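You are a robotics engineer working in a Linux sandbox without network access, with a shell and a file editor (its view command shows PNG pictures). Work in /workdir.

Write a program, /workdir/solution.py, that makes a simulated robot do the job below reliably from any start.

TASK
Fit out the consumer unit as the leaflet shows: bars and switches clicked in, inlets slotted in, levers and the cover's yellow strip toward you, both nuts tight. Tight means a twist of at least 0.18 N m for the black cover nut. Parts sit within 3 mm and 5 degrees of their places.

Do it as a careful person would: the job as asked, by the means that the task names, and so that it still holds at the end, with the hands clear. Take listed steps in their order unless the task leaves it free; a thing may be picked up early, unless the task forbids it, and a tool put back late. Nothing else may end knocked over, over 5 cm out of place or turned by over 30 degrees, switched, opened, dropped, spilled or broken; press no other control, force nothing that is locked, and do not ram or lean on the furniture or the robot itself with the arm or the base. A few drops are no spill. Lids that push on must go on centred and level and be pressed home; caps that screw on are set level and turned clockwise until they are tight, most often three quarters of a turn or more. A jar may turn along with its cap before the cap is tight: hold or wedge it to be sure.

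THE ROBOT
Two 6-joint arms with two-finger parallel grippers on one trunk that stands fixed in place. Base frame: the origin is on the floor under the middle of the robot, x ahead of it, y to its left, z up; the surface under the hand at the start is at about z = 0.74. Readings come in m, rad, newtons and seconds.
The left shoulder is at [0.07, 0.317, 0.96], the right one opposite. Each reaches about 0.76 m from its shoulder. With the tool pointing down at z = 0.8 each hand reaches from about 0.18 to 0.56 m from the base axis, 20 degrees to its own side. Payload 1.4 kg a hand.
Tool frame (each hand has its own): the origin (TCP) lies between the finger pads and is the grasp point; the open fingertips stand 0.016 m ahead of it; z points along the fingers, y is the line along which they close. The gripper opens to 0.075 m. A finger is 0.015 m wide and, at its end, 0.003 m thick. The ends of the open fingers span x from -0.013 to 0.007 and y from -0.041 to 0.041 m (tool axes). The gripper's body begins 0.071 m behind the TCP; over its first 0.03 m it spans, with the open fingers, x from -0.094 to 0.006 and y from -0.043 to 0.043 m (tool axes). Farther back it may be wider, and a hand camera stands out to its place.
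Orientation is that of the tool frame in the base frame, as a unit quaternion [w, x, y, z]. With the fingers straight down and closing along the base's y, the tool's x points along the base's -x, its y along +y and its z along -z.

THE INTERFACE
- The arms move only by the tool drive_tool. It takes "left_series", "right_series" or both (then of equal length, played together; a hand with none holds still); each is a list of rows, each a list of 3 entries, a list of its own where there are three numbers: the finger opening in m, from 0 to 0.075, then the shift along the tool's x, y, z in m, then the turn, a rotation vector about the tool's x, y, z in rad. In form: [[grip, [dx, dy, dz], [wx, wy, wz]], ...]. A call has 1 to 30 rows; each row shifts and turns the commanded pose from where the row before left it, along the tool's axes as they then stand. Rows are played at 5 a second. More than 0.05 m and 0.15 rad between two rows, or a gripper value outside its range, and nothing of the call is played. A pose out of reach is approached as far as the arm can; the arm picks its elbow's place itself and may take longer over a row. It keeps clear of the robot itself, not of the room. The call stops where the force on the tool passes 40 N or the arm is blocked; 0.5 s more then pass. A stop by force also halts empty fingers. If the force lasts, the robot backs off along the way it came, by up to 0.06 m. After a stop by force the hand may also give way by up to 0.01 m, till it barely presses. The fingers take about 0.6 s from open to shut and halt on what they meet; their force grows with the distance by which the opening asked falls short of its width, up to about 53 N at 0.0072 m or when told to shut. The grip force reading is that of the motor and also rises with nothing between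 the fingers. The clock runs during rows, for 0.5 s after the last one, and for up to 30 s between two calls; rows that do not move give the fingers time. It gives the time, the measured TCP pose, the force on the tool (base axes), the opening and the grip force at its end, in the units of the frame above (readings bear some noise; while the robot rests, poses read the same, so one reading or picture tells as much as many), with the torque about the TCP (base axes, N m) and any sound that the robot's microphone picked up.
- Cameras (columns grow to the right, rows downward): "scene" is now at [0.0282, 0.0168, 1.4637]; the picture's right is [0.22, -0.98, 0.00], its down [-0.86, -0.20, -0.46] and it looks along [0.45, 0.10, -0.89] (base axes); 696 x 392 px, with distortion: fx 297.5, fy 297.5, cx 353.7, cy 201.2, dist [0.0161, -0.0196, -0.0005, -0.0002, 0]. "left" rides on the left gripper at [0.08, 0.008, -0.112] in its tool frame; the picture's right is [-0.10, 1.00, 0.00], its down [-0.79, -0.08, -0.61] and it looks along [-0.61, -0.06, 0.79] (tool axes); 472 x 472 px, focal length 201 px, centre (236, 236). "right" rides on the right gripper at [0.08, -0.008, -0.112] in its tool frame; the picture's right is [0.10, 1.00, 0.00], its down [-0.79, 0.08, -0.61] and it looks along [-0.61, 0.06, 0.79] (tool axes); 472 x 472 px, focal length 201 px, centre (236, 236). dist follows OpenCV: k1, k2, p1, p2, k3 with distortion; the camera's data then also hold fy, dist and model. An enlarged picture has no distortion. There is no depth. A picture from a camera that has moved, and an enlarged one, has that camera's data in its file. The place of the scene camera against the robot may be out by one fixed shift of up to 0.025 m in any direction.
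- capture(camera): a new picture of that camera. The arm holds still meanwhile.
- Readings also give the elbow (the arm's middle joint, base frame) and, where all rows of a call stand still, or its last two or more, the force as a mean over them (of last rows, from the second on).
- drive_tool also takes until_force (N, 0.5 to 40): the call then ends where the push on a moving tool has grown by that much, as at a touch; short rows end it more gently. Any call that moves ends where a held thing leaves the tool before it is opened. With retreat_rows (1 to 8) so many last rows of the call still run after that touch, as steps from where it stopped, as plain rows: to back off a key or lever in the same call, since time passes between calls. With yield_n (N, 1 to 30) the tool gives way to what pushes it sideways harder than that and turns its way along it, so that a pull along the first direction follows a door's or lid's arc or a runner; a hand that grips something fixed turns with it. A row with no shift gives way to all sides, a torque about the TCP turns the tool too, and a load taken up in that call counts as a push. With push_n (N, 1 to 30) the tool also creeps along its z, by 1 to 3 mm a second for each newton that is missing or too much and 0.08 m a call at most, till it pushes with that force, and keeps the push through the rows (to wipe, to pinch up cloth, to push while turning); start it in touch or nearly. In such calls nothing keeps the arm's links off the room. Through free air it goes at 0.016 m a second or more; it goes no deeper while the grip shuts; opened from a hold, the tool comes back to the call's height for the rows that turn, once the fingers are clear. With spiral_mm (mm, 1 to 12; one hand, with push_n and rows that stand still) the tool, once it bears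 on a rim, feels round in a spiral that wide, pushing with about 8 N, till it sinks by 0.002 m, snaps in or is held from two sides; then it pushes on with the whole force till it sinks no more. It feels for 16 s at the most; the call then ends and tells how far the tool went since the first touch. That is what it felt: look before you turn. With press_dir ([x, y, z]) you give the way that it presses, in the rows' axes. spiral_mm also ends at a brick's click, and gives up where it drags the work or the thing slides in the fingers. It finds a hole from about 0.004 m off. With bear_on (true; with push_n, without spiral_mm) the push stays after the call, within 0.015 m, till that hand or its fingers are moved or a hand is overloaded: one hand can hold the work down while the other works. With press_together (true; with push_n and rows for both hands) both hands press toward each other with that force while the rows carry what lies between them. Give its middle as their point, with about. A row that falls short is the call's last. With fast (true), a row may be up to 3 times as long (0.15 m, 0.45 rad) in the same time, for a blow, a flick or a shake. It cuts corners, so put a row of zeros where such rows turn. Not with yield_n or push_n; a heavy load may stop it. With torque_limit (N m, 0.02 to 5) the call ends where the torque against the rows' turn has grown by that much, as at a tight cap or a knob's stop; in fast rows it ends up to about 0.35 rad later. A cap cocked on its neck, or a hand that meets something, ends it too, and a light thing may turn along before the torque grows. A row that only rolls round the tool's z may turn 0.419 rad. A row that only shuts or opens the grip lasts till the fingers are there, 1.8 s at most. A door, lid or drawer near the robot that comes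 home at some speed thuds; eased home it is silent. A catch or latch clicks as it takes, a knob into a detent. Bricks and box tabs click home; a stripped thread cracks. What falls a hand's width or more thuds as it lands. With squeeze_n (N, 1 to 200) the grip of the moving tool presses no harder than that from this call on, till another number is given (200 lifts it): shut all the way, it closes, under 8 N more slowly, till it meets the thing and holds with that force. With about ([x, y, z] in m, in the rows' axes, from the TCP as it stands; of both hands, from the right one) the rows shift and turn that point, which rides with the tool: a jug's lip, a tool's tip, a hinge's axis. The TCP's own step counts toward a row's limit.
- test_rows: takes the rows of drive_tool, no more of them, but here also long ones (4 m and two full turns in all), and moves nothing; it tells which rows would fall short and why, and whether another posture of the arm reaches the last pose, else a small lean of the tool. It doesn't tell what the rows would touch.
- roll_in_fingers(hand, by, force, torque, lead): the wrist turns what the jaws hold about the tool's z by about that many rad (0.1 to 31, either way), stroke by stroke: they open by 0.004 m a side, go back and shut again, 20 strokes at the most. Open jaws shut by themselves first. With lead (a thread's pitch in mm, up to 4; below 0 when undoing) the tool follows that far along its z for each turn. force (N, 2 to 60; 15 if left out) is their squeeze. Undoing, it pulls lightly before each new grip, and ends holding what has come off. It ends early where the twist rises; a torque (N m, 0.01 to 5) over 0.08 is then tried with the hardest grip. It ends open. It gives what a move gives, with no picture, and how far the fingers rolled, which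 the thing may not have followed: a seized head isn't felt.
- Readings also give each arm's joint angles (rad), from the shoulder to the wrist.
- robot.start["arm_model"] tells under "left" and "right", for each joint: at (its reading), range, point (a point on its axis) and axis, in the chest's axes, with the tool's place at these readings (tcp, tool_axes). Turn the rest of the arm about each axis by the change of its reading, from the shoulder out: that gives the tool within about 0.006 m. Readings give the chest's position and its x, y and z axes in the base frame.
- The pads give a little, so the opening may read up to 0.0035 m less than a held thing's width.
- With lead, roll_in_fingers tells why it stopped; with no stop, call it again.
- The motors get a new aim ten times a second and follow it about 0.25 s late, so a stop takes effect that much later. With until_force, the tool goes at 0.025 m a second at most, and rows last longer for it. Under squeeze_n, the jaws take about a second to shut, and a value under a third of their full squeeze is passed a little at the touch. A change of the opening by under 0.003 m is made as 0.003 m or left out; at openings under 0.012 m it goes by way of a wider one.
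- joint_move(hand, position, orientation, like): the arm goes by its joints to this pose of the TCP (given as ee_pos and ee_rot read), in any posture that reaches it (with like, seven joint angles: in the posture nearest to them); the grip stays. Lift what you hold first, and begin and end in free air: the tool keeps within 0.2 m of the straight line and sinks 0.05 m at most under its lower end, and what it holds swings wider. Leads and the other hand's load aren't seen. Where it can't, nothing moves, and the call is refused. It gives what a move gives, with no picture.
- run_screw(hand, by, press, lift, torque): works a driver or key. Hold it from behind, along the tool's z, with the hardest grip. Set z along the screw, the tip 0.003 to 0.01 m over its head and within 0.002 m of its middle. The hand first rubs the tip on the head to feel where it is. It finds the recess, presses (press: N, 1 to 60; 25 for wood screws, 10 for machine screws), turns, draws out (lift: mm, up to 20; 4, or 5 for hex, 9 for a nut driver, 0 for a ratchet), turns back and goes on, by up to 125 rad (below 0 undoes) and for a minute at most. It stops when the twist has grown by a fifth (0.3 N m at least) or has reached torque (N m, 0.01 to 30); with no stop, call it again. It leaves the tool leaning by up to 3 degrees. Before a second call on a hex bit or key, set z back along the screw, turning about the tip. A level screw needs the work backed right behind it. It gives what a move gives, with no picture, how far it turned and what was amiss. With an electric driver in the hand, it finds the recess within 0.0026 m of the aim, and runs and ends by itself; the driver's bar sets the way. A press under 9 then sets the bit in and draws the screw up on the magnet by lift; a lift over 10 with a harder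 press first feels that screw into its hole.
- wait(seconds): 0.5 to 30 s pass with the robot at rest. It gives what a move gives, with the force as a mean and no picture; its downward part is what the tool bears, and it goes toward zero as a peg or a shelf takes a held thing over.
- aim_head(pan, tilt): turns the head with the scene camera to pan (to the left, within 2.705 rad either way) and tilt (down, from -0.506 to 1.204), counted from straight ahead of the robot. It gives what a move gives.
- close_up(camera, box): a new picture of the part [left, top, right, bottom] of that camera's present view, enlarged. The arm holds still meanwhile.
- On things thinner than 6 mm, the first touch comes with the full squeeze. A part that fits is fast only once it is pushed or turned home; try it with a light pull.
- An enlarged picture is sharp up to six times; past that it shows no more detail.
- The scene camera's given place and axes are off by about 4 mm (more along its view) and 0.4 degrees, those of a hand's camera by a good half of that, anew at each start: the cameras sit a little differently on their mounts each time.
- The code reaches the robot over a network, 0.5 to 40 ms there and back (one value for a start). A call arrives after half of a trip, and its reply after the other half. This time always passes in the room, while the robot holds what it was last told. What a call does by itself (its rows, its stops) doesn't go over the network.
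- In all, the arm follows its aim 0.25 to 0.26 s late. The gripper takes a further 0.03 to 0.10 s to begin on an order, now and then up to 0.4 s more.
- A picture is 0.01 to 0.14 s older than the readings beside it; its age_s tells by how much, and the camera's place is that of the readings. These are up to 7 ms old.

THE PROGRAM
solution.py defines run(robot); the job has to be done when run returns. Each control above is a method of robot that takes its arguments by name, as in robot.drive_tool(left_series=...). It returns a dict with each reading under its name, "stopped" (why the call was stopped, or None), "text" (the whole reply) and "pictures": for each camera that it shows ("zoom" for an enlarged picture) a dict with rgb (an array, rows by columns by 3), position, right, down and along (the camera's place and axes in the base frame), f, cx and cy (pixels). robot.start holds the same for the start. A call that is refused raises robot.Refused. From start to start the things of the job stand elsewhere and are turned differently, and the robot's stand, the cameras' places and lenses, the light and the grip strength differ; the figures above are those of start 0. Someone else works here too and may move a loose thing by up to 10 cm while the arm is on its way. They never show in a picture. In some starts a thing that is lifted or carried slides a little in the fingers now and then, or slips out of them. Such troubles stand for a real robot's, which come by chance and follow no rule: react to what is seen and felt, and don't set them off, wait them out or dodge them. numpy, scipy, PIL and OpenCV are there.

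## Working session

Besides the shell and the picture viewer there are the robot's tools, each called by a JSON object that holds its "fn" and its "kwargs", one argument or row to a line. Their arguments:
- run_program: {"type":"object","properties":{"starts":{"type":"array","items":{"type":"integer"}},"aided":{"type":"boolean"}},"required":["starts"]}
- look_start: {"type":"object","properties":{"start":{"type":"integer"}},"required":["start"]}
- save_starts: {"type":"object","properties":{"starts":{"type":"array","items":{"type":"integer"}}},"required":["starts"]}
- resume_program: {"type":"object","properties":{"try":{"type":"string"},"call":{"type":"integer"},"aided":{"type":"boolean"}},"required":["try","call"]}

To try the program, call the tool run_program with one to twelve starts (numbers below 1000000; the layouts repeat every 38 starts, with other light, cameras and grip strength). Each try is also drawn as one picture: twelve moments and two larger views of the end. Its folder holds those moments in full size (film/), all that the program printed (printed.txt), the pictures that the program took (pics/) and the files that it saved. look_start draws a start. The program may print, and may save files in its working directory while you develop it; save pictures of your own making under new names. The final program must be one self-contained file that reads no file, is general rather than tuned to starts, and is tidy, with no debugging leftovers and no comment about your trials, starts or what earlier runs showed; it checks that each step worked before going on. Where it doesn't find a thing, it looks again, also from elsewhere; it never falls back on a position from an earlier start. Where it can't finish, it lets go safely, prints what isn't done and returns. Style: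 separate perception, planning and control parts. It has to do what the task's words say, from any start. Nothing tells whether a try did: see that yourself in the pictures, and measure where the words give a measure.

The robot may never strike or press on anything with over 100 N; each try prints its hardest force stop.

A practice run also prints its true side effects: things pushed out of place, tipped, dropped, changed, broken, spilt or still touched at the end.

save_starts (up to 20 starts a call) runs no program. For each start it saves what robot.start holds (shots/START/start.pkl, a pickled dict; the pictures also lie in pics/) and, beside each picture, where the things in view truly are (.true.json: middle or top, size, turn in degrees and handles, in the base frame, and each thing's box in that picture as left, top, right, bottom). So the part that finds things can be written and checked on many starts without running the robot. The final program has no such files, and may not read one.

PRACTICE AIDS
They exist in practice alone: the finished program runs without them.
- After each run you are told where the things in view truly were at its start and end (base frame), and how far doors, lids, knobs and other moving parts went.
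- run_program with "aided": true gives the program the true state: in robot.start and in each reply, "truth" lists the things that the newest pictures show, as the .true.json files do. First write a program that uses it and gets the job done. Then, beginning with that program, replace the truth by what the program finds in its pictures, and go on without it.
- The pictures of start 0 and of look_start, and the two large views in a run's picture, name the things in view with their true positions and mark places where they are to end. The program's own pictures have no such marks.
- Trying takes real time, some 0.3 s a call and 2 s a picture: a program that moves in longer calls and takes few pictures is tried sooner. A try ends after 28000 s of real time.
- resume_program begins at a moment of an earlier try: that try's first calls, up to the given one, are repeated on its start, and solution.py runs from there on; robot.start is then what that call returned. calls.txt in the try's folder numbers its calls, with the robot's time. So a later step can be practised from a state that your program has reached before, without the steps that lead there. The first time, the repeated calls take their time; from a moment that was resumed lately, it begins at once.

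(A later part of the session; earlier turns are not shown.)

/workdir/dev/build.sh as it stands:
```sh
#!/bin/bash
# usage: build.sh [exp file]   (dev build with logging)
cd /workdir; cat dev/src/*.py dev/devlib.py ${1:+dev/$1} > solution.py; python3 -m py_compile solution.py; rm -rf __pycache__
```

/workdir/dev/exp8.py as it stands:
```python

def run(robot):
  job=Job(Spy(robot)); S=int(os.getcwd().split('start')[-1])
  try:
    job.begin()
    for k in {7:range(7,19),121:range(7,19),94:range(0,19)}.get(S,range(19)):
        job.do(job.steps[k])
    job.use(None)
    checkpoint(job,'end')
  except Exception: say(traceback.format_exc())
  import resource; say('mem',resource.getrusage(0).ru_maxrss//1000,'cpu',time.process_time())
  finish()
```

```bash
cd /workdir/dev && cat src/j_job.py
```

```text
# ======================================================================================
# Control: the job
# ======================================================================================

Step = collections.namedtuple("Step", "name kind place mouth")  # mouth: the height at which it meets its guides


def leaflet_steps():
    """The parts in the leaflet's order, with their places in the unit's frame."""
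    rows = [(kind, (x, BAR_Y, FLOOR), 6) for kind, x in zip(("earth bar", "neutral bar", "neutral bar"), BAR_X)]
    rows += [("inlet", (x, INLET_Y, FLOOR), 23.3) for x in INLET_X]
    used = 0
    for kind in ["main switch"] + (["leakage switch"] + ["breaker"] * 3) * 2:
        modules = 2 if kind in WIDE_SWITCHES else 1
        rows.append((kind, ((used + modules / 2 - 6) * PITCH, 0, RAIL_SEAT), 5.5))
        used += modules
    rows += [("cover", (0, 0, COVER_SEAT), STUD_FREE)]
    rows += [("nut", (side * POST_X, 0, THREAD_START), STUD_TOP - THREAD_START) for side in SIDES]
    return [Step("%s (part %d)" % (kind, k + 1), kind, pose(np.array(place) * MM), mouth * MM)
            for k, (kind, place, mouth) in enumerate(rows)]


class Job:
    PARKED = (115 * DEG, 0.05, 0.2, 1.3, 0, 0)
    READY = (-0.5, 0.05, 0.3, 1.2, 0, 0)
    NUT_SQUEEZE, NUT_TORQUE = 36, 0.45  # with this squeeze the fingers slip before the thread can strip

    def __init__(self, robot):
        self.robot, self.steps = robot, leaflet_steps()
        self.arms = {hand: Arm(robot, hand) for hand in HANDS}
        self.arm, self.snaps_before_part, self.unheard_latches = None, 0, 0

    def begin(self):
        for arm in self.arms.values():
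            arm.jump(self.posture(arm, self.PARKED))
        self.head = Head(self.robot)
        picture, kinds = self.head.picture(), [step.kind for step in self.steps]
        self.world = World(*survey(picture, kinds), kinds)
        self.head.T = picture.T
        say("survey", len(self.world.bodies), keep(picture, Outline(picture, self.world.bodies)))
        if self.missing():
            self.find_in(Finder(picture))
        self.planner = Planner(self.world, {hand: arm.model for hand, arm in self.arms.items()})
        for hand in HANDS[::-1]:
            self.get_to_know(hand)
        self.search_with_hands(picture)

    @staticmethod
    def posture(arm, left_angles):
        return np.array(left_angles) * (1 if arm.hand == "left" else (-1, 1, 1, 1, -1, -1))

    def use(self, hand):
        """Makes this hand the working one; the other keeps out of the way."""
        if self.arm and self.arm.hand != hand:
            self.travel(self.posture(self.arm, self.PARKED))
            self.arm.adrift = True  # a stop of the other arm changes this one's command, too
        self.arm = self.arms.get(hand)

    def get_to_know(self, hand):
        """Finds where a hand truly is, from postures that are far apart."""
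        self.use(hand)
        arm = self.arm
        self.travel(self.posture(arm, self.READY))
        arm.find_own_fingers()
        marks = [apply(body.T, body.shape.points[:int(150 * body.shape.radius)]) for body in self.world.bodies if body.kind != "leaflet"]
        postures, in_view = self.router(arm).viewpoints(arm.mount, np.vstack(marks))
        postures = list(postures[in_view.sum(1) > 25][:40])
        for _ in range(min(9, len(postures))):
            doubts = np.array([np.linalg.norm(arm.model.doubt(q)[:3]) for q in postures])
            if doubts.max() < 2.7 * MM:
                return
            self.travel(postures.pop(np.argmax(np.log(doubts) - 0.1 * np.abs(np.array(postures) - arm.q).sum(1))))
            arm.look(self.world, wide=True)
        raise Trouble("the %s hand's camera does not show the things where they should be" % hand)

    def router(self, arm):
        load = apply(arm.hold, arm.held.shape.points[:150]) if arm.held else np.zeros((0, 3))
        return Router(self.world, arm.model, max(arm.opening, arm.grip), load)

    def travel(self, q):
        arm = self.arm
        if arm.adrift:
            with contextlib.suppress(self.robot.Refused):
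                arm.jump(arm.q)
        way = self.router(arm).way(arm.q, q)
        if way is None:
            raise Trouble("there is no free way for the %s arm" % arm.hand)
        arm.follow(way)

    def look(self, target=None):
        return self.arm.look(self.world, target)

    def missing(self):
        return self.world.missing(arm.held for arm in self.arms.values() if arm.held)

    def find_in(self, finder, occluders=()):
        found = finder.find(self.missing(), self.world.bodies + list(occluders), thorough=True)
        say("  found", [(b.kind, b.middle / MM, b.T[2, :3], b.q) for b in found], keep(finder.picture, Outline(finder.picture, self.world.bodies + found)))
        self.world.bodies += found
        sort_wide_switches(self.world.loose())

    def search_with_hands(self, scene, views=8):
        """Looks for missing things with the hands' cameras, in the likeliest places first."""
        spots, weights = self.world.hiding_places(scene)
        for _ in range(views):
            if not self.missing():
                break
            options = []
            for arm in self.arms.values():
                postures, in_view = self.router(arm).viewpoints(arm.mount, spots, 600)
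                cameras = (arm.model.rough_chain(postures)[2] @ arm.mount)[:, None, :3, 3]
                worth = (in_view * unit(cameras - spots)[..., 2] ** 3) @ weights * (1.5 if arm is self.arm else 1)
                options.append((worth.max(), arm.hand, postures[worth.argmax()]))
            _, hand, posture = max(options, key=lambda option: option[0])
            self.use(hand)
            self.travel(posture)
            picture = self.look().picture
            self.find_in(Finder(picture, picture.T[:2, 3] - 0.35, picture.T[:2, 3] + 0.35), self.arm.fingers())
            weights *= np.where(self.world.spots_in_view(picture, spots), 0.2, 1) * np.where(picture.holds(picture.project(spots)), 0.6, 1)
        self.world.lost_at = []

    def take_stock(self):
        """Checks all things on the table anew and searches for those that are missing."""
        self.use(None)
        picture = self.head.picture()
        self.world.review(picture)
        self.find_in(Finder(picture))
        self.search_with_hands(picture)

    def look_around(self, target=None):
        """Looks with the hand's and the scene camera before the hand goes down."""
        fit = self.look(target)
        for picture in [fit.picture] * fit.good + [self.head.picture(2, 1)]:
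            self.world.notice_gaps(picture)
        if self.world.lost_at and self.missing():
            raise Trouble("a %s is no longer where it was" % self.missing()[0])
        if fit.bad:
            self.planner.shunned.append((self.arm.hand, raised(self.arm.pose, -Planner.LIFT)))
            raise Trouble("the %s hand's camera does not show the things where they should be" % self.arm.hand)
        return fit

    def carry(self, *poses, **options):
        """Brings the held thing through these poses."""
        self.arm.move(*(T @ inv(self.arm.hold) for T in poses), **options)

    def off(self, T):
        """Where the held thing is in the frame of a pose."""
        return (inv(T) @ self.arm.held_pose)[:3, 3]

    def identify(self, body, fit):
        """Makes sure of a loose thing's place, and of a switch's kind and side; tells whether these were as known."""
        kind, T = body.kind, body.T
        others = near(body, self.world.bodies) + self.arm.fingers()
        if fit.support(body)[0] < 0.65 and refit_resting(fit.picture, body, others) < 0.55:
            self.world.lose(body)
            self.find_in(Finder(fit.picture, body.middle[:2] - 0.2, body.middle[:2] + 0.2), self.arm.fingers())
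            if self.missing():
                raise Trouble("the %s is not where it should be" % kind)
            self.world.lost_at = []
            return False
        if kind in SWITCHES:
            read_lever(fit.picture, body, others)
            sort_wide_switches(self.world.loose())
        return body.kind == kind and gap(body.T, T)[1] < 1

    def close_on(self, body, move):
        """Shuts the fingers on a thing; gives the tool's due pose, or None if it has to be planned anew."""
        body.T = move.source
        self.use(move.hand)
        arm = self.arm
        arm.grip = move.opening
        self.travel(arm.joints_for(raised(move.pick, Planner.LIFT)))
        if not self.identify(body, self.look_around(body)):
            return None
        deeper = 4 * MM * unit(move.pick[:3, 2] * (1, 1, 0)) * (move.aim == "drag")
        grasp = inv(move.source) @ move.pick
        arm.move(raised(body.T @ grasp, 0.035), body.T @ grasp)
        for _ in range(2):
            self.look(body)
            say("  at", err(body.T @ grasp, arm.pose))
            if gap(arm.pose, body.T @ grasp)[0] > 1.5 * MM:
                arm.move(body.T @ grasp)
            if gap(arm.pose, body.T @ grasp)[0] < 4 * MM:
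                if deeper.any():
                    arm.move(shifted(body.T @ grasp, deeper), touching=True)
                arm.set_grip(0)
                return body.T @ grasp
        self.planner.shunned.append((arm.hand, move.pick))
        raise Trouble("the fingers did not get round the %s" % body.kind)

    def drag(self, body, move):
        """Pulls a thing along the table, and finds it again."""
        arm, shift = self.arm, (move.place - move.pick)[:3, 3]
        say("  drag", arm.opening / MM, shift / MM, arm.kinematics.bend(arm.q))
        if arm.opening > move.width - 6 * MM:
            arm.move(shifted(arm.pose, shift + 2 * MM * EZ), speed=0.2, touching=True)
            body.T = shifted(body.T, shift)
        else:
            self.planner.shunned.append((arm.hand, move.pick))
        arm.set_grip(max(arm.opening + FINGER_GAP, move.opening))
        arm.move(raised(arm.pose, Planner.LIFT))
        self.identify(body, self.look(body))

    def lift(self, body, move, due):
        """Lifts a thing that the fingers have shut on."""
        arm = self.arm
        if not -4 * MM < arm.opening - move.width < 2 * MM:
            self.planner.shunned.append((arm.hand, move.pick))
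            say("  opening", arm.opening / MM)
            arm.set_grip(max(arm.opening + 2 * FINGER_GAP, move.opening))
            raise Trouble("the fingers did not close on the %s" % body.kind)
        self.world.bodies = [other for other in self.world.bodies if other is not body]
        self.taken = Body(body.kind, body.T), move.grasp
        miss = inv(arm.pose) @ due
        grasp = grasps_of(body.kind).T[move.grasp[1:]]
        body.T = arm.pose @ pose(miss[:3, 3] * (1, 0, 1), rot(rotvec(miss) * EY)) @ inv(grasp)
        arm.take(body)
        clear = shifted(arm.pose, self.world.way_out(body))
        arm.move(clear, raised(clear, Planner.LIFT))
        self.look()
        say("  hold", err(np.eye(4), arm.hold @ grasp), arm.opening / MM, 'w', arm.lag.values[-1])

    def let_go(self, room=FINGER_GAP):
        arm, body = self.arm, self.arm.held
        body.T = arm.held_pose
        arm.set_grip(arm.opening + 2 * room)
        arm.take(None)
        self.world.bodies.append(body)
        arm.move(raised(arm.pose, Planner.LIFT))

    def set_down(self, move):
        arm, body = self.arm, self.arm.held
        self.travel(arm.joints_for(raised(move.place, Planner.LIFT)))
        self.look_around()
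        T = move.place @ arm.hold
        T = raised(T, TABLE_Z - MM - apply(T, body.shape.corners)[..., 2].min())
        self.carry(T, touching=True)
        say("  down", err(T, arm.held_pose), 'w', arm.lag.values[-1])
        self.let_go()
        body.T = shifted(move.target, (body.middle - apply(move.target, body.shape.middle)) * (1, 1, 0))
        fit = self.look(body)
        say("  rests", fit.support(body))
        self.identify(body, fit)

    def hover(self, T, tolerance):
        """Brings the held thing to a pose in free air, as exactly as the joints allow."""
        for _ in range(3):
            self.carry(T)
            say("  hover", err(T, self.arm.held_pose))
            if np.abs(self.off(T)[:2]).max() < tolerance:
                break

    def mount(self, step, move):
        arm, body, seat = self.arm, self.arm.held, move.target
        aside = self.world.unit.T[:3, 0] * 3.5 * MM * (body.kind in SWITCHES)
        self.travel(arm.joints_for(shifted(seat @ inv(arm.hold), 2 * aside + Planner.LIFT * EZ)))
        self.look()
        self.carry(shifted(seat, aside + max(0.035, step.mouth + 0.015) * EZ))
        self.look()
        self.snaps_before_part = self.snaps()
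        checkpoint(self, "hover", step, move)
        drop = (seat - self.world.unit.T @ step.place)[2, 3] * (step.kind not in SWITCHES)
        if not self.insert(step._replace(mouth=max(step.mouth - drop, 0)), seat):
            self.planner.shunned.append((arm.hand, move.place))
            raise Trouble("the %s does not go into its place" % body.kind)
        self.let_go(FINGER_GAP + 0.06 * abs(seat[2, 1]))
        body.T, body.fixed = self.world.unit.T @ step.place, True
        if not self.sits(body, body.T):
            self.count_as_loose(body)
            raise Trouble("the %s has not stayed in its place" % body.kind)

    def count_as_loose(self, body):
        """Finds out how a part lies that is not in its seat."""
        body.fixed = False
        picture = self.look().picture
        support = refit_tumbled(picture, body, near(body, self.world.bodies) + self.arm.fingers())
        say("  tumbled", support, err(self.world.unit.T, body.T), keep(picture, Outline(picture, [body], self.world.others(body))))
        if support < 0.55:
            self.world.lose(body)

    def snaps(self):
        return sum(arm.snaps for arm in self.arms.values())

    def close_latches(self, part):
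        """Presses on the last parts until as many latches have been heard to take as there are parts."""
        parts = [body for body in self.world.bodies if body.fixed and body.kind in LATCHING]

        def lacking():
            return len(parts) - self.snaps() + sum(arm.pops for arm in self.arms.values())

        for body in parts[:-5:-1]:
            if lacking() > self.unheard_latches:
                self.press_home(body)
            if self.snaps() == self.snaps_before_part:
                self.count_as_loose(part)
                raise Trouble("the %s does not click in" % part.kind)
        self.unheard_latches = lacking()
        say("  latches lacking", lacking())

    def press_home(self, body):
        """Presses on the middle of a part with the shut fingers, clear of its lever and button."""
        spot = (0, 0, 26) if body.kind in BARS else (0, 1, 66.4)
        plan = self.planner.poke(apply(body.T, np.array(spot) * MM))
        if plan:
            hand, tool = plan
            self.use(hand)
            self.arm.grip, snaps = 0, self.snaps()
            self.travel(self.arm.joints_for(raised(tool, 0.04)))
            self.look()
            say("  poke", hand, 'tilt %.0f' % (np.arccos(-tool[2, 2]) / DEG))
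            self.arm.move(raised(tool, 0.015), tool, touching=True)
            self.press_until_snap(snaps, 2 * PAD)
            self.arm.move(raised(tool, 0.04))

    def proud(self, seat):
        """How far the higher end of the held thing is above its seat."""
        half = self.arm.held.shape.high[0]
        return apply(inv(seat) @ self.arm.held_pose, np.outer(SIDES, half * EX))[:, 2].max()

    def sits(self, body, seat):
        """Whether the hand's camera shows a thing in its seat, and not rather some way above it."""
        picture, twin = self.look().picture, Body(body.kind, seat)
        others, seated, high = near(body, self.world.bodies) + self.arm.fingers(), 0, 0
        for twin.T in (raised(seat, height * MM) for height in (0, 5, 10, 20)):
            freedom = Freedom([twin], twin.middle, (0.4 * MM, 0.4 * MM, 2 * MM))
            support = Fit([picture], [twin], [freedom], others, (8, 5, 3)).support()[0]
            if twin.T[2, 3] - seat[2, 3] < 3 * MM:
                seated = max(seated, support)
            else:
                high = max(high, support)
        say("  sits", seated, high)
        return seated > max(0.25, high - 0.15)

    def insert(self, step, seat):
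        """Tries to bring the held thing home from above; later tries aim against the misses and ever farther aside."""
        misses = np.zeros(3)
        for count in range(14 if step.kind in ("nut", "cover") else 6):
            aim = rot(2.4 * count * EZ) @ EX * 0.45 * MM * np.sqrt(count) - misses / (count + 1)
            snaps = self.snaps()
            self.lower_into_mouth(step, raised(seat @ pose(aim), step.mouth))
            say("  seen", err(seat, self.arm.held_pose), "bend", self.arm.kinematics.bend(self.arm.q))
            misses += 0.7 * np.clip(self.off(seat) - aim, -5 * MM, 5 * MM) * (1, 1, 0)
            if self.click_in(seat, snaps) if step.kind in LATCHING else self.slide_in(step, seat):
                return True
            self.carry(raised(seat, step.mouth + 12 * MM))
            self.look()
        return False

    def lower_into_mouth(self, step, T):
        if step.kind == "inlet":
            self.rock_in(T)
        else:
            self.hover(raised(T, 5 * MM), 1.2 * MM if step.kind in LATCHING else 0.8 * MM)
            self.carry(raised(T, -7 * MM), speed=0.1, touching=True)
        self.look()

    def click_in(self, seat, snaps_before):
        """Presses the held part on until it snaps; a leaning one is only laid on, as it would jump the rail."""
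        if self.snaps() == snaps_before:
            if np.abs(self.off(seat)[:2]).max() > 2.7 * MM or self.proud(seat) > 8 * MM:
                return False
            if seat[2, 1] > 0.02:
                return self.proud(seat) < 3 * MM
            self.press_until_snap(snaps_before, PAD)
        return self.snaps() > snaps_before

    def slide_in(self, step, seat):
        """Lowers the held part to its seat if its guides have taken it; an inlet may drop the last bit."""
        if np.abs(self.off(seat)[:2]).max() > 4.5 * MM or self.proud(seat) > max(step.mouth - 2 * MM, 2.5 * MM):
            return False
        for depth in (2 * MM, 8 * MM):
            self.carry(raised(seat, -depth), speed=0.15, touching=True)
            say("  seat", err(seat, self.arm.held_pose))
            if self.proud(seat) < 2.5 * MM:
                return True
        return step.kind == "inlet" and self.proud(seat) < step.mouth - 8 * MM

    def rock_in(self, T):
        """Dips one end of an inlet into its guide, leans it against that, and lets the other end follow."""
        def way(side):
            stages = ((-1.7, 11, 12), (-1.7, 0, 12), (3, -1, 12), (3, -4, 0), (0, -9, 0))  # mm out, mm up, degrees
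            return np.array([T @ pose((side * x * MM, 0, z * MM), rot(side * angle * DEG * EY)) for x, z, angle in stages])

        def ease(poses):
            tool = poses[0] @ inv(self.arm.hold)
            return min(self.arm.model.rough_joints(tool)[1], 0.2) - 0.4 * tool[2, 2]

        above, *rest = max(map(way, SIDES), key=ease)
        self.hover(above, 1.2 * MM)
        self.carry(*rest, speed=0.15, touching=True)

    def press_until_snap(self, snaps_before, point):
        """Bears down ever harder at a point of the tool, and eases off again."""
        arm, start = self.arm, self.arm.command
        try:
            for k in range(8):
                if self.snaps() > snaps_before or np.linalg.norm(arm.force) > 32:
                    break
                arm.push(-5 * EZ, point)
            say("  pressed", 5 * k, arm.force, self.snaps() > snaps_before)
            arm.send(np.linspace(arm.command, start, 5)[1:])
        except Trouble:  # a stop takes the load off by itself
            if arm.slipped:
                raise

    def tighten(self, nut):
        """Turns a nut down to the cover, until it sinks no more but stops the hand or makes the fingers slip."""
        plan = self.planner.stroke(nut)
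        if not plan:
            raise Trouble("no hand can turn the nut")
        hand, stroke = plan
        say("stroke", hand, len(stroke), 'tilt %.0f' % (np.arccos(-stroke[0, 2, 2]) / DEG))
        self.use(hand)
        self.arm.grip = 2 * (nut.shape.high[0] + FINGER_GAP)
        self.travel(self.arm.joints_for(raised(nut.T @ stroke[0], Planner.LIFT)))
        self.look()
        self.arm.move(nut.T @ stroke[0])
        mark, idle = np.inf, 0  # the last height that was a gain, and the turns made in vain since
        while idle < 4:
            height = self.nut_height(nut)
            if height < mark - 0.35 * MM:
                mark, idle = height, 0
            if idle > 1.1 and height < 2.2 * MM:
                self.arm.move(raised(self.arm.pose, Planner.LIFT))
                return
            turns, stopped = self.turn_once(nut, stroke)
            idle += max(turns, 0.3 * stopped, 0.05)
        raise Trouble("the nut does not get tight")

    def nut_height(self, nut):
        """Measures how far a nut on its stud is above the cover."""
        picture = self.look().picture
        Fit([picture], [nut], [Freedom([nut], nut.middle, (0, 0, 3 * MM))], self.world.others(nut) + self.arm.fingers(), (12, 6, 3))
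        return nut.T[2, 3] - self.world.unit.T[2, 3] - (COVER_SEAT + COVER_TOP) * MM

    def turn_once(self, nut, stroke):
        """Grips, turns, lets go and goes back; gives the turns made, and whether the nut stopped them."""
        arm, ajar = self.arm, self.arm.grip
        arm.set_grip(0, squeeze_n=self.NUT_SQUEEZE)
        try:
            if not 0.02 < arm.opening < 0.028:
                raise Trouble("the fingers did not close on the nut")
            stopped = arm.twist(raised(nut.T, -1.5 * MM) @ stroke, self.NUT_TORQUE)
            done = np.argmin([gap(arm.pose, T)[1] for T in nut.T @ stroke])
            say("  twist", stopped, done, 'h', (nut.T[2, 3] - self.world.unit.T[2, 3]) / MM - COVER_SEAT - COVER_TOP, err(nut.T @ stroke[done], arm.pose), arm.force, arm.reply[arm.hand + "_ft_torque"][2], arm.opening / MM)
        finally:
            arm.set_grip(ajar, squeeze_n=200)
        arm.move(*nut.T @ stroke[done::-1], speed=1.1)
        return done / 24, stopped

    def choose(self, step):
        place = self.world.unit.T @ step.place
        options = [(move, body) for body in self.world.loose(step.kind) if (move := self.planner.next_move(body, place))]
        if not options:
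            raise Trouble("no %s is within reach" % step.kind)
        move, body = min(options, key=lambda option: option[0].cost)
        keep = []
        while move and move.blockers:
            keep.append(body)
            body = move.blockers[0]
            move = self.planner.next_move(body, None, keep)
        if not move:
            raise Trouble("a %s is in the way" % body.kind)
        return body, move

    def recover(self):
        """Gets back to empty hands and a known table."""
        arm = self.arm
        if arm and arm.held and (arm.slipped or arm.opening < 3 * MM):
            arm.held.T = arm.held_pose
            self.world.lose(arm.held)
            arm.take(None)
            arm.set_grip(arm.opening + 2 * FINGER_GAP)
        if arm and arm.pose[2, 3] < TABLE_Z + 0.11:
            arm.move(raised(arm.pose, Planner.LIFT))
        self.take_stock()
        for arm in self.arms.values():
            if arm.held:
                self.use(arm.hand)
                body, grasp = self.taken
                move = self.planner.first_move(body, grasp=grasp)
                if not move:
                    raise Trouble("there is no room to put the %s down" % body.kind)
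                self.set_down(move)

    def fetch(self, step):
        """Makes the next move that brings a part toward a step's place."""
        body, move = self.choose(step)
        say(step.name, "call", self.robot.n, body.kind, body.middle / MM, move.hand, move.cost, move.aim.replace("mount", "final"), 'tilt %.0f' % (np.arccos(-move.pick[2, 2]) / DEG), move.width / MM, 'skew %.0f lean %.0f' % ((move.opening - move.width - 2 * FINGER_GAP) / .07 / DEG, move.target[2, 1] / DEG * (move.aim == "mount")))
        due = self.close_on(body, move)
        if due is not None and move.aim == "drag":
            self.drag(body, move)
        elif due is not None:
            self.lift(body, move, due)
            if move.aim == "mount":
                self.mount(step, move)
            else:
                self.set_down(move)

    def advance(self, step):
        """Does the next thing that a step needs; tells whether the step is done."""
        checkpoint(self, "move", step)
        part = self.world.part_for(step)
        if not part:
            self.fetch(step)
        elif step.kind in LATCHING:
            self.close_latches(part)
        elif step.kind == "nut":
            self.tighten(part)
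        return bool(part)

    def do(self, step):
        """Advances a step until it is done, and recovers from what goes wrong on the way."""
        reason, troubled = "it takes too many moves", False
        for _ in range(18):
            try:
                if troubled:
                    self.recover()
                    troubled = False
                if self.advance(step):
                    return
            except Trouble as trouble:
                say("TROUBLE", trouble); count_trouble(step)
                reason, troubled = str(trouble), True
        raise Trouble(reason)
```

```bash
cd /workdir/dev && cat src/i_arm.py src/g_world.py src/f_track.py
```

```text
# ======================================================================================
# Control: one arm
# ======================================================================================


class Trouble(Exception):
    """A step did not work as planned."""


class Lag:
    """Learns how far the command has to lead each joint.

    A Kalman filter holds six values each for: a plain offset, friction, friction that grows with
    the load, and sag under the load; its last value is the weight of the held thing.
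    """
    SPREAD = np.r_[[0.002] * 6, [0.003] * 6, [0.03] * 6, [0.03] * 6, 0]
    JITTER = np.diag([0.55 * MM] * 3 + [0.002] * 3)  # of the tool's command

    def __init__(self, kinematics):
        self.kinematics = kinematics
        self.values = np.r_[[0] * 6, 0.006, 0.007, 0.007, 0.009, 0.009, 0.007, [0.05] * 6, [0] * 7]
        self.covariance = np.diag(self.SPREAD ** 2)

    def _terms(self, q, lead, centre):
        load = self.kinematics.weight_torques(q) / self.kinematics.STIFFNESS
        return np.column_stack([np.eye(6), np.diag(lead), np.diag(lead * np.abs(load)), np.diag(load),
                                self.kinematics.give(q, centre)[:, 2]])

    def predict(self, q, lead, centre):
        return self._terms(q, lead, centre) @ self.values

    def learn(self, q, lead, centre, lag, sliding_joints):
        H = self._terms(q, lead, centre)[sliding_joints]
        jitter = np.linalg.solve(self.kinematics.jacobian(q), self.JITTER)[sliding_joints]
        spread = H @ self.covariance @ H.T + jitter @ jitter.T + 0.0015 ** 2 * np.eye(len(H))
        surprise = lag[sliding_joints] - H @ self.values
        gain = np.linalg.solve(spread, H @ self.covariance).T / max(1, surprise @ np.linalg.solve(spread, surprise) / 25)
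        self.values += gain @ surprise
        self.covariance += np.diag(0.003 * self.SPREAD ** 2) - gain @ H @ self.covariance

    def restart(self, which, value, spread):
        """Sets some of the values anew."""
        self.values[which], self.covariance[which], self.covariance[:, which] = value, 0, 0
        self.covariance[which, which] = spread ** 2


class Arm:
    """Drives one arm to true poses in spite of its friction, and keeps track of what it holds."""
    ROW_SHIFT, ROW_TURN = 0.04, 0.13
    CLEAR_VIEW = (88, 0, 384, 296)  # the part of the hand camera's view above the gripper's body

    def __init__(self, robot, hand):
        self.robot, self.hand, start = robot, hand, robot.start
        self.kinematics = Kinematics(hand, start["arm_model"][hand], np.array(start["chest position"]))
        self.model, self.lag = ArmModel(self.kinematics), Lag(self.kinematics)
        self.q, self.play = self.kinematics.from_reading(start[hand + "_joint angles"]), np.zeros(6)
        self.snaps, self.pops, self.slipped = 0, 0, False
        self.note(start)
        self.mount = inv(self.read_pose) @ camera_pose(start["pictures"][hand])
        self.command, self.sent, self.grip = self.q, self.read_pose, OPEN
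        self.colours, self.adrift = None, True
        self.held, self.hold = None, np.eye(4)

    def note(self, reply):
        q = self.kinematics.from_reading(reply[self.hand + "_joint angles"])
        self.model.moved(q - self.q)
        self.q, self.reply = q, reply
        heard = str(reply.get("heard"))
        self.snaps += heard.count("snap") + heard.count("click")
        self.pops += heard.count("pop")
        self.opening = reply[self.hand + "_gripper_width"]
        self.force = np.array(reply[self.hand + "_wrist_force"])
        rotation = Rotation.from_quat(np.roll(reply[self.hand + "_ee_rot"], -1))
        self.read_pose = pose(reply[self.hand + "_ee_pos"], rotation.as_matrix())

    @property
    def pose(self):
        return self.model.tool(self.q, self.play)

    @property
    def held_pose(self):
        return self.pose @ self.hold

    def take(self, body):
        """Notes that the hand now holds this body, or nothing."""
        self.held, self.hold = body, inv(self.pose) @ body.T if body else np.eye(4)
        self.slipped = False
        weight = WEIGHTS[body.kind] if body else 0
        self.lag.restart([-1], weight, 0.3 * weight)

    def jump(self, q):
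        """Goes to these joint angles by the robot's own way; only for free air."""
        T = self.kinematics.forward(q)
        quaternion = np.roll(Rotation.from_matrix(T[:3, :3]).as_quat(), 1)
        self.play = np.clip(self.play + (q - self.q) / ArmModel.HALF_PLAY, -1, 1)
        self.note(self.robot.joint_move(hand=self.hand, position=T[:3, 3].tolist(), orientation=quaternion.tolist()))
        self.command, self.sent, self.adrift = np.array(q), T, False
        self.lag.restart(range(6), 0, 0.001)

    def lose_command(self):
        """Notes that the robot has set its command by itself, near the pose that it reads."""
        self.command, self.sent, self.adrift = self.q, self.kinematics.forward(self.q), True
        self.lag.restart(range(6), 0, 0.015)

    def send(self, commands, **options):
        """Plays commanded joint angles as rows of the tool; rows count to four decimals."""
        rows = []
        for T in self.kinematics.forward(commands):
            count = int(max(np.divide(gap(self.sent, T), (0.049, 0.148)))) + 1
            for part in between(self.sent, T, np.arange(1, count + 1) / count):
                step = inv(self.sent) @ part
                twist = np.r_[step[:3, 3], rotvec(step)].round(4)
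                twist *= np.abs(twist).max() > 1.5e-4
                self.sent = self.sent @ pose(twist[:3], rot(twist[3:]))
                rows.append([float(self.grip), twist[:3].tolist(), twist[3:].tolist()])
        self.command = commands[-1]
        for first in range(0, len(rows), 30):
            self.note(self.robot.drive_tool(**{self.hand + "_series": rows[first:first + 30]}, **options))
            if self.reply["stopped"] or "out of reach" in self.reply["text"] and len(commands) > 1:
                self.lose_command()
                self.slipped |= "left the tool" in self.reply["text"]
                raise Trouble("the %s arm fell short: %s" % (self.hand, self.reply["stopped"] or "out of reach"))

    def follow(self, way, speed=1.0, touching=False, **options):
        """Brings the joints' readings along a way, easing in and out and leading them by their friction."""
        way = np.vstack([self.q, way])
        poses = self.kinematics.forward(way)
        lengths = [max(np.divide(gap(a, b), (self.ROW_SHIFT, self.ROW_TURN))) for a, b in zip(poses, poses[1:])]
        along = np.cumsum([0] + lengths)
        count = int(along[-1] / speed + min(4, along[-1])) + 3
        pace = np.minimum(np.minimum((np.arange(count) + 0.5) / 3, ((count - np.arange(count)) / 6) ** 2), 1)
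        stops = along[-1] * np.cumsum(np.r_[0, pace]) / pace.sum()
        rows = np.column_stack([np.interp(stops, along, joint) for joint in way.T])
        if not touching and self.kinematics.bend(rows[-1]) < 0.8:
            rows = self._with_run_up(rows)
        centre = apply(self.hold, self.held.shape.middle) if self.held else PAD
        middle, full = (self.lag.predict(self.q, np.full(6, lead), centre) for lead in (0, 1))
        lead, commands = np.clip((self.command - self.q - middle) / (full - middle), -0.5, 0.5), []
        for before, after in zip(rows, rows[1:]):
            lead = np.clip(lead + (after - before) / 0.0015, -1, 1)
            self.play = np.clip(self.play + (after - before) / ArmModel.HALF_PLAY, -1, 1)
            commands.append(after + self.lag.predict(after, lead, centre))
        self.send(commands, **options)
        moved = (self.q - rows[0]) * lead > 0.006
        self.play = np.clip(self.play - (rows[-1] - self.q) / ArmModel.HALF_PLAY * ~moved, -1, 1)
        log("follow", self.hand, rows[0], rows[-1], self.q, self.command, lead, len(commands), touching, self.held and self.held.kind, self.lag.values.copy())
        if not touching:
            self.lag.learn(self.q, lead, centre, self.command - self.q, moved & (np.abs(lead) == 1))

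    def _with_run_up(self, rows):
        """Lets a nearly straight arm end by stretching; else its friction would take a side by chance."""
        bend = self.kinematics.bend(rows[-1])
        fold = (np.sqrt(bend ** 2 + 0.035) - bend) * np.array([0, -0.5, 1, -0.5, 0, 0])
        rows = np.vstack([rows, rows[-1], rows[-1]])
        rows[-5:] += np.outer((0.6, 1, 0.5, 0.15, 0), fold)
        return rows

    def joints_for(self, T):
        """The readings at which the tool gets to T from here, with the play taken up on the way."""
        change = self.model.joints(T, self.play) - self.q
        q = self.model.joints(T, np.where(np.abs(change) > 0.001, np.sign(change), self.play))
        return np.clip(q, self.kinematics.low + 0.02, self.kinematics.high - 0.02)

    def move(self, *poses, speed=0.3, **options):
        """Brings the tool through these poses in straight lines."""
        way = []
        for A, B in zip((self.pose,) + poses, poses):
            count = int(max(np.divide(gap(A, B), (0.015, 0.2)))) + 1
            way += [self.joints_for(step) for step in between(A, B, np.arange(1, count + 1) / count)]
        self.follow(way, speed, **options)

    def twist(self, poses, torque):
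        """Turns a gripped thing through these poses; tells whether it has stopped the hand or thrown it off."""
        try:
            self.move(*poses, speed=1.1, touching=True, torque_limit=torque)
        except Trouble:
            if not any(word in str(self.reply["stopped"]) for word in ("torque", "left the tool")):
                raise
            return True
        return False

    def push(self, force, point=PAD):
        """Adds a force at a point of the tool to what the tool bears on."""
        self.send(np.linspace(self.command, self.command + self.kinematics.give(self.q, point) @ force, 3)[1:])

    def set_grip(self, opening, **options):
        self.grip = min(opening, OPEN)
        for _ in range(2):
            with contextlib.suppress(Trouble):
                return self.send([self.command], **options)

    def fingers(self):
        T = self.pose
        return [Body("finger " + name, T @ pose(side * self.opening / 2 * EY)) for name, side in zip("-+", SIDES)]

    def picture(self, wide=False):
        if wide:
            data = self.robot.capture(camera=self.hand)["pictures"][self.hand]
            data = dict(data, rgb=data["rgb"][:self.CLEAR_VIEW[3]])
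        else:
            data = self.robot.close_up(camera=self.hand, box=list(self.CLEAR_VIEW))["pictures"]["zoom"]
        if self.colours is None:
            self.colours = colour_table(data["rgb"])
        return Picture(data, self.colours, self.pose @ self.mount)

    def find_own_fingers(self):
        """Corrects where the camera sits on the gripper."""
        picture = self.picture(wide=True)
        fit = Fit([picture], self.fingers(), [Freedom([picture], picture.T[:3, 3], 3 * MM)], (), (12, 6, 3, 3), 400)
        say("mount", self.hand, ((inv(self.pose) @ picture.T - self.mount)[:3, 3] / MM), fit.support())
        if fit.support()[0] > 0.5:
            self.mount = inv(self.pose) @ picture.T

    def look(self, world, target=None, wide=False):
        """Measures the tool, what it holds and a loose target; gives the picture's fit."""
        picture, start = self.picture(wide), self.pose
        seen = [body for body in world.bodies if body.kind != "leaflet"
                and np.linalg.norm(body.middle - start[:3, 3]) < body.shape.radius + (0.5 if wide else 0.3)
                and picture.holds(picture.project(apply(body.T, body.shape.points))).sum() > 30] or [world.unit]
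        rest = [body for body in world.others(None) if body not in seen]
        held, before = [self.held] * bool(self.held), [body.T for body in seen]
        for attempt in range(3):
            root = self.model.doubt(self.q, self.play, attempt)
            picture.T, fingers = start @ self.mount, self.fingers()
            own = Freedom([picture] + fingers + held, start[:3, 3], basis=root)
            freedoms = [own] + [sliding(body, 2 * MM, min(2 * DEG, 2 * MM / body.shape.radius)) for body in seen if not body.fixed]
            for body in held:
                body.T = start @ self.hold
                freedoms.append(gripped(body, start, picture))
            if np.linalg.norm(root[:3]) > 4 * MM:
                align_roughly(picture, own, world, fingers + held)
            fit = Fit([picture], seen + held, freedoms, fingers + rest, (12, 6, 3))
            share, count = fit.support(*seen)
            fit.picture, fit.good, fit.bad = picture, share > 0.5, share <= 0.5 and count > 150
            for body, T in zip(seen, before):
                body.T = body.T if body is target and fit.good else T
            if fit.good:
                log("look", self.hand, self.q, self.play, start, picture.T @ inv(self.mount), root, np.linalg.inv(fit.information)[:6, :6], self.held and self.held.kind, self.force)
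                self.model.learn(self.q, self.play, picture.T @ inv(self.mount), np.linalg.inv(fit.information)[:6, :6], attempt)
            if fit.good or count < 40:
                break
        if self.held:
            self._follow_held(fit, fingers + seen)
        show(self, fit, start, attempt)
        if not fit.good:
            picture.T = start @ self.mount
        return fit

    def _follow_held(self, fit, others):
        """Notes how the held thing now lies in the fingers; it is searched for if it seems to have slid."""
        body, tool = self.held, fit.picture.T @ inv(self.mount)
        hold, support = inv(tool) @ body.T, fit.support(body)[0]
        slid = np.linalg.norm(apply(hold @ inv(self.hold), PAD) - PAD) > 2.5 * MM
        if support > 0.45:
            self.hold = hold
        if slid or support < 0.6:
            better = refit_held(fit.picture, body, others, tool)
            say("  refit", support, better, slid, err(self.hold, inv(tool) @ body.T))
            if better > max(0.55, support + (0.03 if slid else 0.15)):
                self.hold = inv(tool) @ body.T


class Head:
    """The scene camera, aimed at the table once and for all."""

    def __init__(self, robot):
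        self.robot, self.colours = robot, None
        robot.aim_head(pan=0, tilt=1.05)
        whole = Picture(robot.capture(camera="scene")["pictures"]["scene"], None)
        self.T, self.width = whole.T, whole.size[0]
        self.band = np.clip(whole.project([(0.9, 0, TABLE_Z + 0.07), (0.125, 0, TABLE_Z)])[:, 1], 0, whole.size[1])

    def picture(self, across=4, down=3):
        """The table, put together from so many enlarged parts."""
        rows = np.linspace(*self.band, down + 1).astype(int).tolist()
        columns = np.linspace(0, self.width, across + 1).astype(int).tolist()
        data = stitched([self.robot.close_up(camera="scene", box=[left, top, right, bottom])["pictures"]["zoom"]
                         for top, bottom in zip(rows, rows[1:]) for left, right in zip(columns, columns[1:])])
        if self.colours is None:
            self.colours = colour_table(data["rgb"])
        return Picture(data, self.colours, self.T)


class World:
    """What is known of the table and of the things on it."""

    def __init__(self, outline, bodies, trunk, kinds):
        self.bodies, self.trunk, self.kinds = bodies, trunk, kinds
        self.lost_at = []  # where the missing things were last known to be
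        hull = ConvexHull(outline)
        self.table_edges = hull.equations

    def of_kind(self, kind):
        return [body for body in self.bodies if body.kind == kind]

    @property
    def unit(self):
        return self.of_kind("unit")[0]

    def loose(self, kind=None):
        return [body for body in self.bodies if not body.fixed and kind in (None, body.kind)]

    def others(self, body):
        return [other for other in self.bodies + [self.trunk] if other is not body]

    def part_for(self, step):
        """The part that sits in a step's place, or None."""
        seated = (body for body in self.of_kind(step.kind) if body.fixed)
        return next((body for body in seated if gap(body.T, self.unit.T @ step.place)[0] < 9 * MM), None)

    def missing(self, held=()):
        known = collections.Counter(body.kind for body in self.bodies + list(held))
        return list((collections.Counter(self.kinds) - known).elements())

    def lose(self, body):
        self.bodies = [other for other in self.bodies if other is not body]
        self.lost_at.append(body.middle)

    def notice_gaps(self, picture):
        """Counts the loose things as lost in whose place the picture shows bare table."""
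        for body in self.loose():
            corners = apply(body.T, body.shape.corners)
            if picture.holds(picture.project(corners)).mean() > 0.5:
                pixels, _ = picture.grid(corners, 200)
                scenery = Scenery(picture, [body])
                solid, _, shade = scenery.cast(pixels)
                top = (solid >= 0) & (shade[:, 0] > 0.95 * scenery.colour[solid, 0]) & ~scenery.metal[solid]
                wood = (picture.classes_at(pixels[top]) == WOODEN).sum() / (top.sum() + 8)
                if wood > 0.25: say("  wood", body.kind, wood, picture.f)
                if wood > 0.62:
                    self.lose(body)

    def review(self, picture):
        """Counts the loose things as lost whose edges the picture does not show."""
        for body in self.loose():
            twin = Body(body.kind, body.T)
            support, count = Fit([picture], [twin], [sliding(twin, 2 * MM, 2 * DEG)], self.others(body), (4, 3)).support()
            if support < 0.5 and count > 25:
                say("  review", body.kind, support, count)
                self.lose(body)

    def spots_in_view(self, picture, spots):
        pixels = picture.project(spots)
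        return picture.holds(pixels, 0.08 * picture.size) & (Scenery(picture, self.others(None)).cast(pixels)[0] < 0)

    def hiding_places(self, scene):
        """Spots all over the table, weighted by how likely a thing lies there that the scene picture missed."""
        x, y = np.mgrid[0.14:0.8:0.02, -0.7:0.71:0.02].reshape(2, -1)
        spots = np.column_stack([x, y, np.full_like(x, TABLE_Z + 0.01)])
        spots = spots[(self.inside_table(spots + np.outer(x < 0.25, 0.05 * EX)) > 0) & (slack(spots[:, None], 0.0, self.bodies).min(1) > 0.008)]
        weights = 0.1 + ~self.spots_in_view(scene, spots) + 3 * (spots[:, 0] < 0.22) * (spots[:, 1] > -0.2)
        for place in self.lost_at:
            weights += 5 * np.exp(-(np.linalg.norm((spots - place)[:, :2], axis=1) / 0.1) ** 2)
        return spots, weights

    def inside_table(self, points):
        """How far points lie inside the table's edge."""
        return -(points[:, :2] @ self.table_edges[:, :2].T + self.table_edges[:, 2]).max(1)

    def way_out(self, body):
        """The shift that brings a thing out from under the trunk."""
        points = apply(inv(self.trunk.T) @ body.T, body.shape.points) + (-6 * MM, 0, 0)
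        front, side, _ = self.trunk.shape.high
        return (front - points[np.abs(points[:, 1]) < side + 0.012, 0]).max(initial=0) * np.array([1, 0, 0.1])

    def has_room(self, body, T):
        """Whether a thing could rest at T, on the table and clear of all others."""
        points = apply(T, body.shape.points[:300])
        overhang = 0.03 if body.kind == "cover" else -0.01
        return self.inside_table(points).min() > -overhang and not self.way_out(Body(body.kind, T)).any() and all(
            other.shape.distance(apply(inv(other.T), points), 0.01).min() > 8 * MM for other in self.others(body))


# ======================================================================================
# Perception: where a hand truly is
# ======================================================================================


class ArmModel:
    """Learns from the hand's camera how the true tool pose differs from the motors' readings.

    A Kalman filter holds six values each for: the place of the arm's foot, the joints' offsets,
    their sag, their play, the play taken up by weight, the tool's seat, and a rest that is
    only valid near the present posture.
    """
    FOOT, OFFSET, SAG, PLAY, DROOP, SEAT, REST = (slice(k, k + 6) for k in range(0, 42, 6))
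    USUAL = 1e-3 * np.ravel([[0, 0, 0, 0, -10, 0], [0] * 6, [0, 0.6, -0.5, 8, 6, 1], [-2.8, -0.7, 0, -0.4, -0.8, -0.8],
                             [0, 0, 0, 1.5, 2, 1.3], [0] * 6, [0] * 6])
    SPREAD = 1e-3 * np.ravel([[25, 25, 6, 5, 12, 8], [15, 15, 15, 55, 50, 40], [0, 1, 1.5, 4, 5, 3], [0.7] * 6,
                              [0, 0, 0, 1.5, 1.5, 2], [1.5, 1.5, 1.5, 5, 5, 5], [0.8, 0.8, 0.7, 2.5, 2.5, 2.5]])
    HALF_PLAY = 0.003

    def __init__(self, kinematics):
        self.kinematics = kinematics
        self.values, self.covariance = self.USUAL.copy(), np.diag(self.SPREAD ** 2)

    def _motion(self, *parts):
        twist = sum(self.values[part] for part in parts)
        return pose(twist[:3], rot(twist[3:]))

    def _joint_errors(self, q, play):
        """The matrix that turns the filter's values into errors of the joint angles."""
        load = self.kinematics.weight_torques(q)
        factors = (0, 1, load, play, np.tanh(load / 0.08), 0, 0)
        return np.hstack([np.eye(6) * factor for factor in factors])

    def tool(self, q, play=0.0):
        true = q + self._joint_errors(q, play) @ self.values
        return self._motion(self.FOOT) @ self.kinematics.forward(true) @ self._motion(self.SEAT, self.REST)

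    def rough_chain(self, q):
        """Joints' points and axes and the tool's pose for many readings, without sag and play."""
        points, axes, T = self.kinematics.chain(q + self.values[self.OFFSET])
        foot = self._motion(self.FOOT)
        return apply(foot, points), axes, foot @ T @ self._motion(self.SEAT, self.REST)

    def rough_joints(self, T):
        """Readings for many tool poses, without sag and play, and their room to the limits."""
        plain = inv(self._motion(self.FOOT)) @ T @ inv(self._motion(self.SEAT, self.REST))
        return self.kinematics.inverse(plain, self.values[self.OFFSET])

    def joints(self, T, play=0.0):
        q, _ = self.rough_joints(T)
        return q + self.values[self.OFFSET] - self._joint_errors(q, play) @ self.values

    def moved(self, change):
        """Forgets the local rest as the joints move away."""
        keep = np.ones(42)
        keep[self.REST] = np.exp(-0.15 - np.linalg.norm(change) / 0.7)
        self.values *= keep
        self.covariance = self.covariance * np.outer(keep, keep) + np.diag((1 - keep ** 2) * self.SPREAD ** 2)

    def _effect(self, q, play):
        T = self.kinematics.forward(q)
        H = self.kinematics.jacobian(q + self.values[self.OFFSET]) @ self._joint_errors(q, play)
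        H[:, self.SEAT] = H[:, self.REST] = np.kron(np.eye(2), self.tool(q, play)[:3, :3])
        H[:, self.FOOT] = np.eye(6)
        H[:3, 3:6] = np.cross(np.eye(3), T[:3, 3]).T
        return H

    def _widened(self, slip):
        """The covariance, if the arm is taken to have slipped so many times beyond what is usual."""
        return self.covariance + np.diag(slip * np.r_[[0] * 36, [0.005] * 3, [0.012] * 3]) ** 2

    def doubt(self, q, play=0.0, slip=0):
        """A root of the covariance of the tool's shift and turn."""
        H = self._effect(q, play)
        return np.linalg.cholesky(H @ self._widened(slip) @ H.T)

    def learn(self, q, play, T, left, slip=0):
        """Takes in that the tool was seen at T; `left` is the covariance left, in units of the doubt."""
        self.covariance = self._widened(slip)
        root = self.doubt(q, play)
        gain = np.linalg.solve(root, self._effect(q, play) @ self.covariance).T
        for _ in range(3):
            now = self.tool(q, play)
            self.values += gain @ np.linalg.solve(root, np.r_[T[:3, 3] - now[:3, 3], rotvec(T @ inv(now))])
        self.covariance += gain @ (left - np.eye(6)) @ gain.T


def align_roughly(picture, freedom, world, carried):
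    """Moves a badly known camera until the picture shows wood where the table is bare."""
    grid = np.mgrid[4:picture.size[0]:14, 4:picture.size[1]:14].reshape(2, -1).T.astype(float)
    scenery = Scenery(picture, carried + world.bodies)
    solid, depth, _ = scenery.cast(grid)
    on_things = scenery.body[solid] >= len(carried)
    things = apply(picture.T, picture.rays(grid[on_things]) * depth[on_things, None])
    wood = picture.on_level(grid[solid < 0], TABLE_Z)
    wood = wood[world.inside_table(wood) > 0][::2]
    random = np.random.default_rng(0)
    mean, covariance = np.zeros(6), np.eye(6)
    for _ in range(6):
        amounts = random.multivariate_normal(mean, covariance, 1000)
        twists = amounts @ freedom.basis.T
        moved = (np.vstack([things, wood]) - freedom.pivot - twists[:, None, :3]) @ rot(twists[:, 3:]) + freedom.pivot
        wooden = picture.classes_at(picture.project(moved)) == WOODEN
        score = wooden[:, len(things):].sum(1) - wooden[:, :len(things)].sum(1) - 0.3 * (amounts ** 2).sum(1)
        best = amounts[np.argsort(-score)[:50]]
        mean, covariance = best.mean(0), np.cov(best.T)
    freedom.move(best[0])
```

```bash
cd /workdir/dev && ./build.sh exp8.py && time python3 why.py 037_start94; cat off.py; cat exp21.py; cat p1.py
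```

```text
774 breaker (part 15) place [ 596.0 -128.4  745.5] yaw -80 [('left', array([ 38.6, 313.6, 960.7])), ('right', array([  48.9, -286.9,  958.5]))]
 body [678.9 160.6 776.5] yaw -92 spots [array([505.0, 330.0]), array([ 490.0, -285.0]), array([385.0,  75.0]), array([490.0, 435.0]), array([ 415.0, -150.0]), array([370.0, 150.0])]
   start [69  0] [66  0] [(0, 1, 23), (0, 1, 24), (0, 3, 23), (0, 3, 24), (0, 5, 23), (0, 5, 24), (0, 7, 23), (0, 7, 24), (0, 9, 23), (0, 9, 24), (0, 11, 23), (0, 11, 24)]
   station [15068 11962] [14799 11573] []
   goal [11  0] [0 0] []
 body [529.2 181.6 776.5] yaw -72 spots [array([490.0, 255.0]), array([ 490.0, -285.0]), array([385.0,  75.0]), array([505.0, 330.0]), array([ 415.0, -150.0]), array([370.0, 150.0])]
   start [900  64] [889  39] [(0, 0, 25), (0, 0, 26), (0, 0, 27), (0, 0, 28), (0, 0, 29), (0, 0, 30), (0, 0, 31), (0, 0, 32), (0, 0, 33), (0, 0, 34), (0, 0, 35), (0, 0, 36)]
   station [15187 12093] [15057 11692] []
   goal [11  0] [0 0] []
# offline: load all sources + restore checkpoints
import os,sys,glob
os.environ['OMP_NUM_THREADS']=os.environ['OPENBLAS_NUM_THREADS']='1'
os.makedirs('/tmp/off',exist_ok=True); os.chdir('/tmp/off')
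exec(compile(''.join(open(f).read() for f in sorted(glob.glob('/workdir/dev/src/*.py'))+['/workdir/dev/devlib.py']),'/workdir/solution.py','exec'))
class _R: start={}; Refused=Exception
def ck(run,n): return restore(_R,run,n)
def logs(run): return pickle.load(open(glob.glob('/workdir/runs/%s*/log.pkl'%run)[0],'rb'))
_F=sys.stdout
import json
def pics(run):
    """call number -> picture data"""
    d=glob.glob('/workdir/runs/%s*'%run)[0]
    calls=[int(l.split()[0]) for l in open(d+'/calls.txt') if 'close_up' in l]
    files=sorted(glob.glob(d+'/pics/*_zoom.json'),key=lambda f:int(f.split('/')[-1].split('_')[0]))
    return dict(zip(calls[len(calls)-len(files):],files))
def data(f): return dict(json.load(open(f)),rgb=np.ascontiguousarray(cv2.imread(f[:-4]+'png')[:,:,::-1]))
def scene(run,job,after):
    P=pics(run); n=next(n for n in P if n>=after and all(n+k in P for k in range(12)) and n+12 not in P)
    return Picture(stitched([data(P[n+k]) for k in range(12)]),job.head.colours,job.head.T)

def run(robot):
  job,step=restore(robot,RUN,CALL)[:2]
  for k,v in dict(snaps_before_part=job.snaps(),unheard_latches=0).items(): job.__dict__.setdefault(k,v)
  try:
    for st in job.steps[[s.name for s in job.steps].index(step.name):][:COUNT]:
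        job.do(st)
    job.use(None)
  except Exception: say(traceback.format_exc())
  finish()
exec(open('/workdir/dev/off.py').read())
d=pickle.load(open('/workdir/shots/0/start.pkl','rb'))
M={h:ArmModel(Kinematics(h,d['arm_model'][h],np.array(d['chest position']))) for h in HANDS}
STEPS=leaflet_steps(); KINDS=[s.kind for s in STEPS]
def world(s):
    f=f'/workdir/data/world_{s}.pkl'
    if not os.path.exists(f):
        D=pickle.load(open(f'/workdir/data/scene_{s}.pkl','rb'))
        data=stitched([dict(p,rgb=cv2.imdecode(p['png'],1)) for t,p in D if t=='tile']); pic=Picture(data,colour_table(data['rgb']))
        pickle.dump(World(*survey(pic,KINDS),KINDS),open(f,'wb'))
    return pickle.load(open(f,'rb'))
def sim(W,M=M):
    for m in M.values(): m.values[:2]=W.trunk.T[:2,3]
    J=Job.__new__(Job); J.world=W; J.planner=Planner(W,M); out=[]
    for k,st in enumerate(STEPS):
        o=' %d:'%(k+1)
        for _ in range(8):
            try: b,m=J.choose(st)
            except Trouble as t:
                o+='**%s%s'%(str(t)[:30],[b.middle[:2].round(2).tolist() for b in W.loose(st.kind)])
                if W.loose(st.kind): b=max(W.loose(st.kind),key=lambda b:b.middle[0]); b.T=W.unit.T@st.place; b.fixed=True
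                break
            b.T=W.unit.T@st.place if (m.aim=='mount') else m.target; b.fixed=(m.aim=='mount'); sk=round((m.opening-m.width-.012)/.07/DEG); o+='<%d>'%sk*(sk>3)
            o+=m.hand[0].upper()+'%d'%round(np.arccos(min(1,-m.place[2,2]))/DEG)+'^%d'%round(np.arccos(min(1,m.target[2,2]))/DEG)*int(m.target[2,2]<.9999)+'x'*int(abs((inv(m.target)@m.place)[0,1])>.9 and b.kind!='nut')+'/%.1f'%m.cost if (m.aim=='mount') else m.hand[0] if m.aim!='drag' else '~'
            if (m.aim=='mount'): break
        out.append(o)
    return ''.join(out)
if __name__=='__main__':
  for s in map(int,sys.argv[1:]):
    W=world(s); t0=time.time(); o=sim(W); print(s,W.unit.T[:2,3]/MM,'%.0fs'%(time.time()-t0),o,flush=True)
real	0m3.315s
user	0m3.206s
sys	0m0.104s
```

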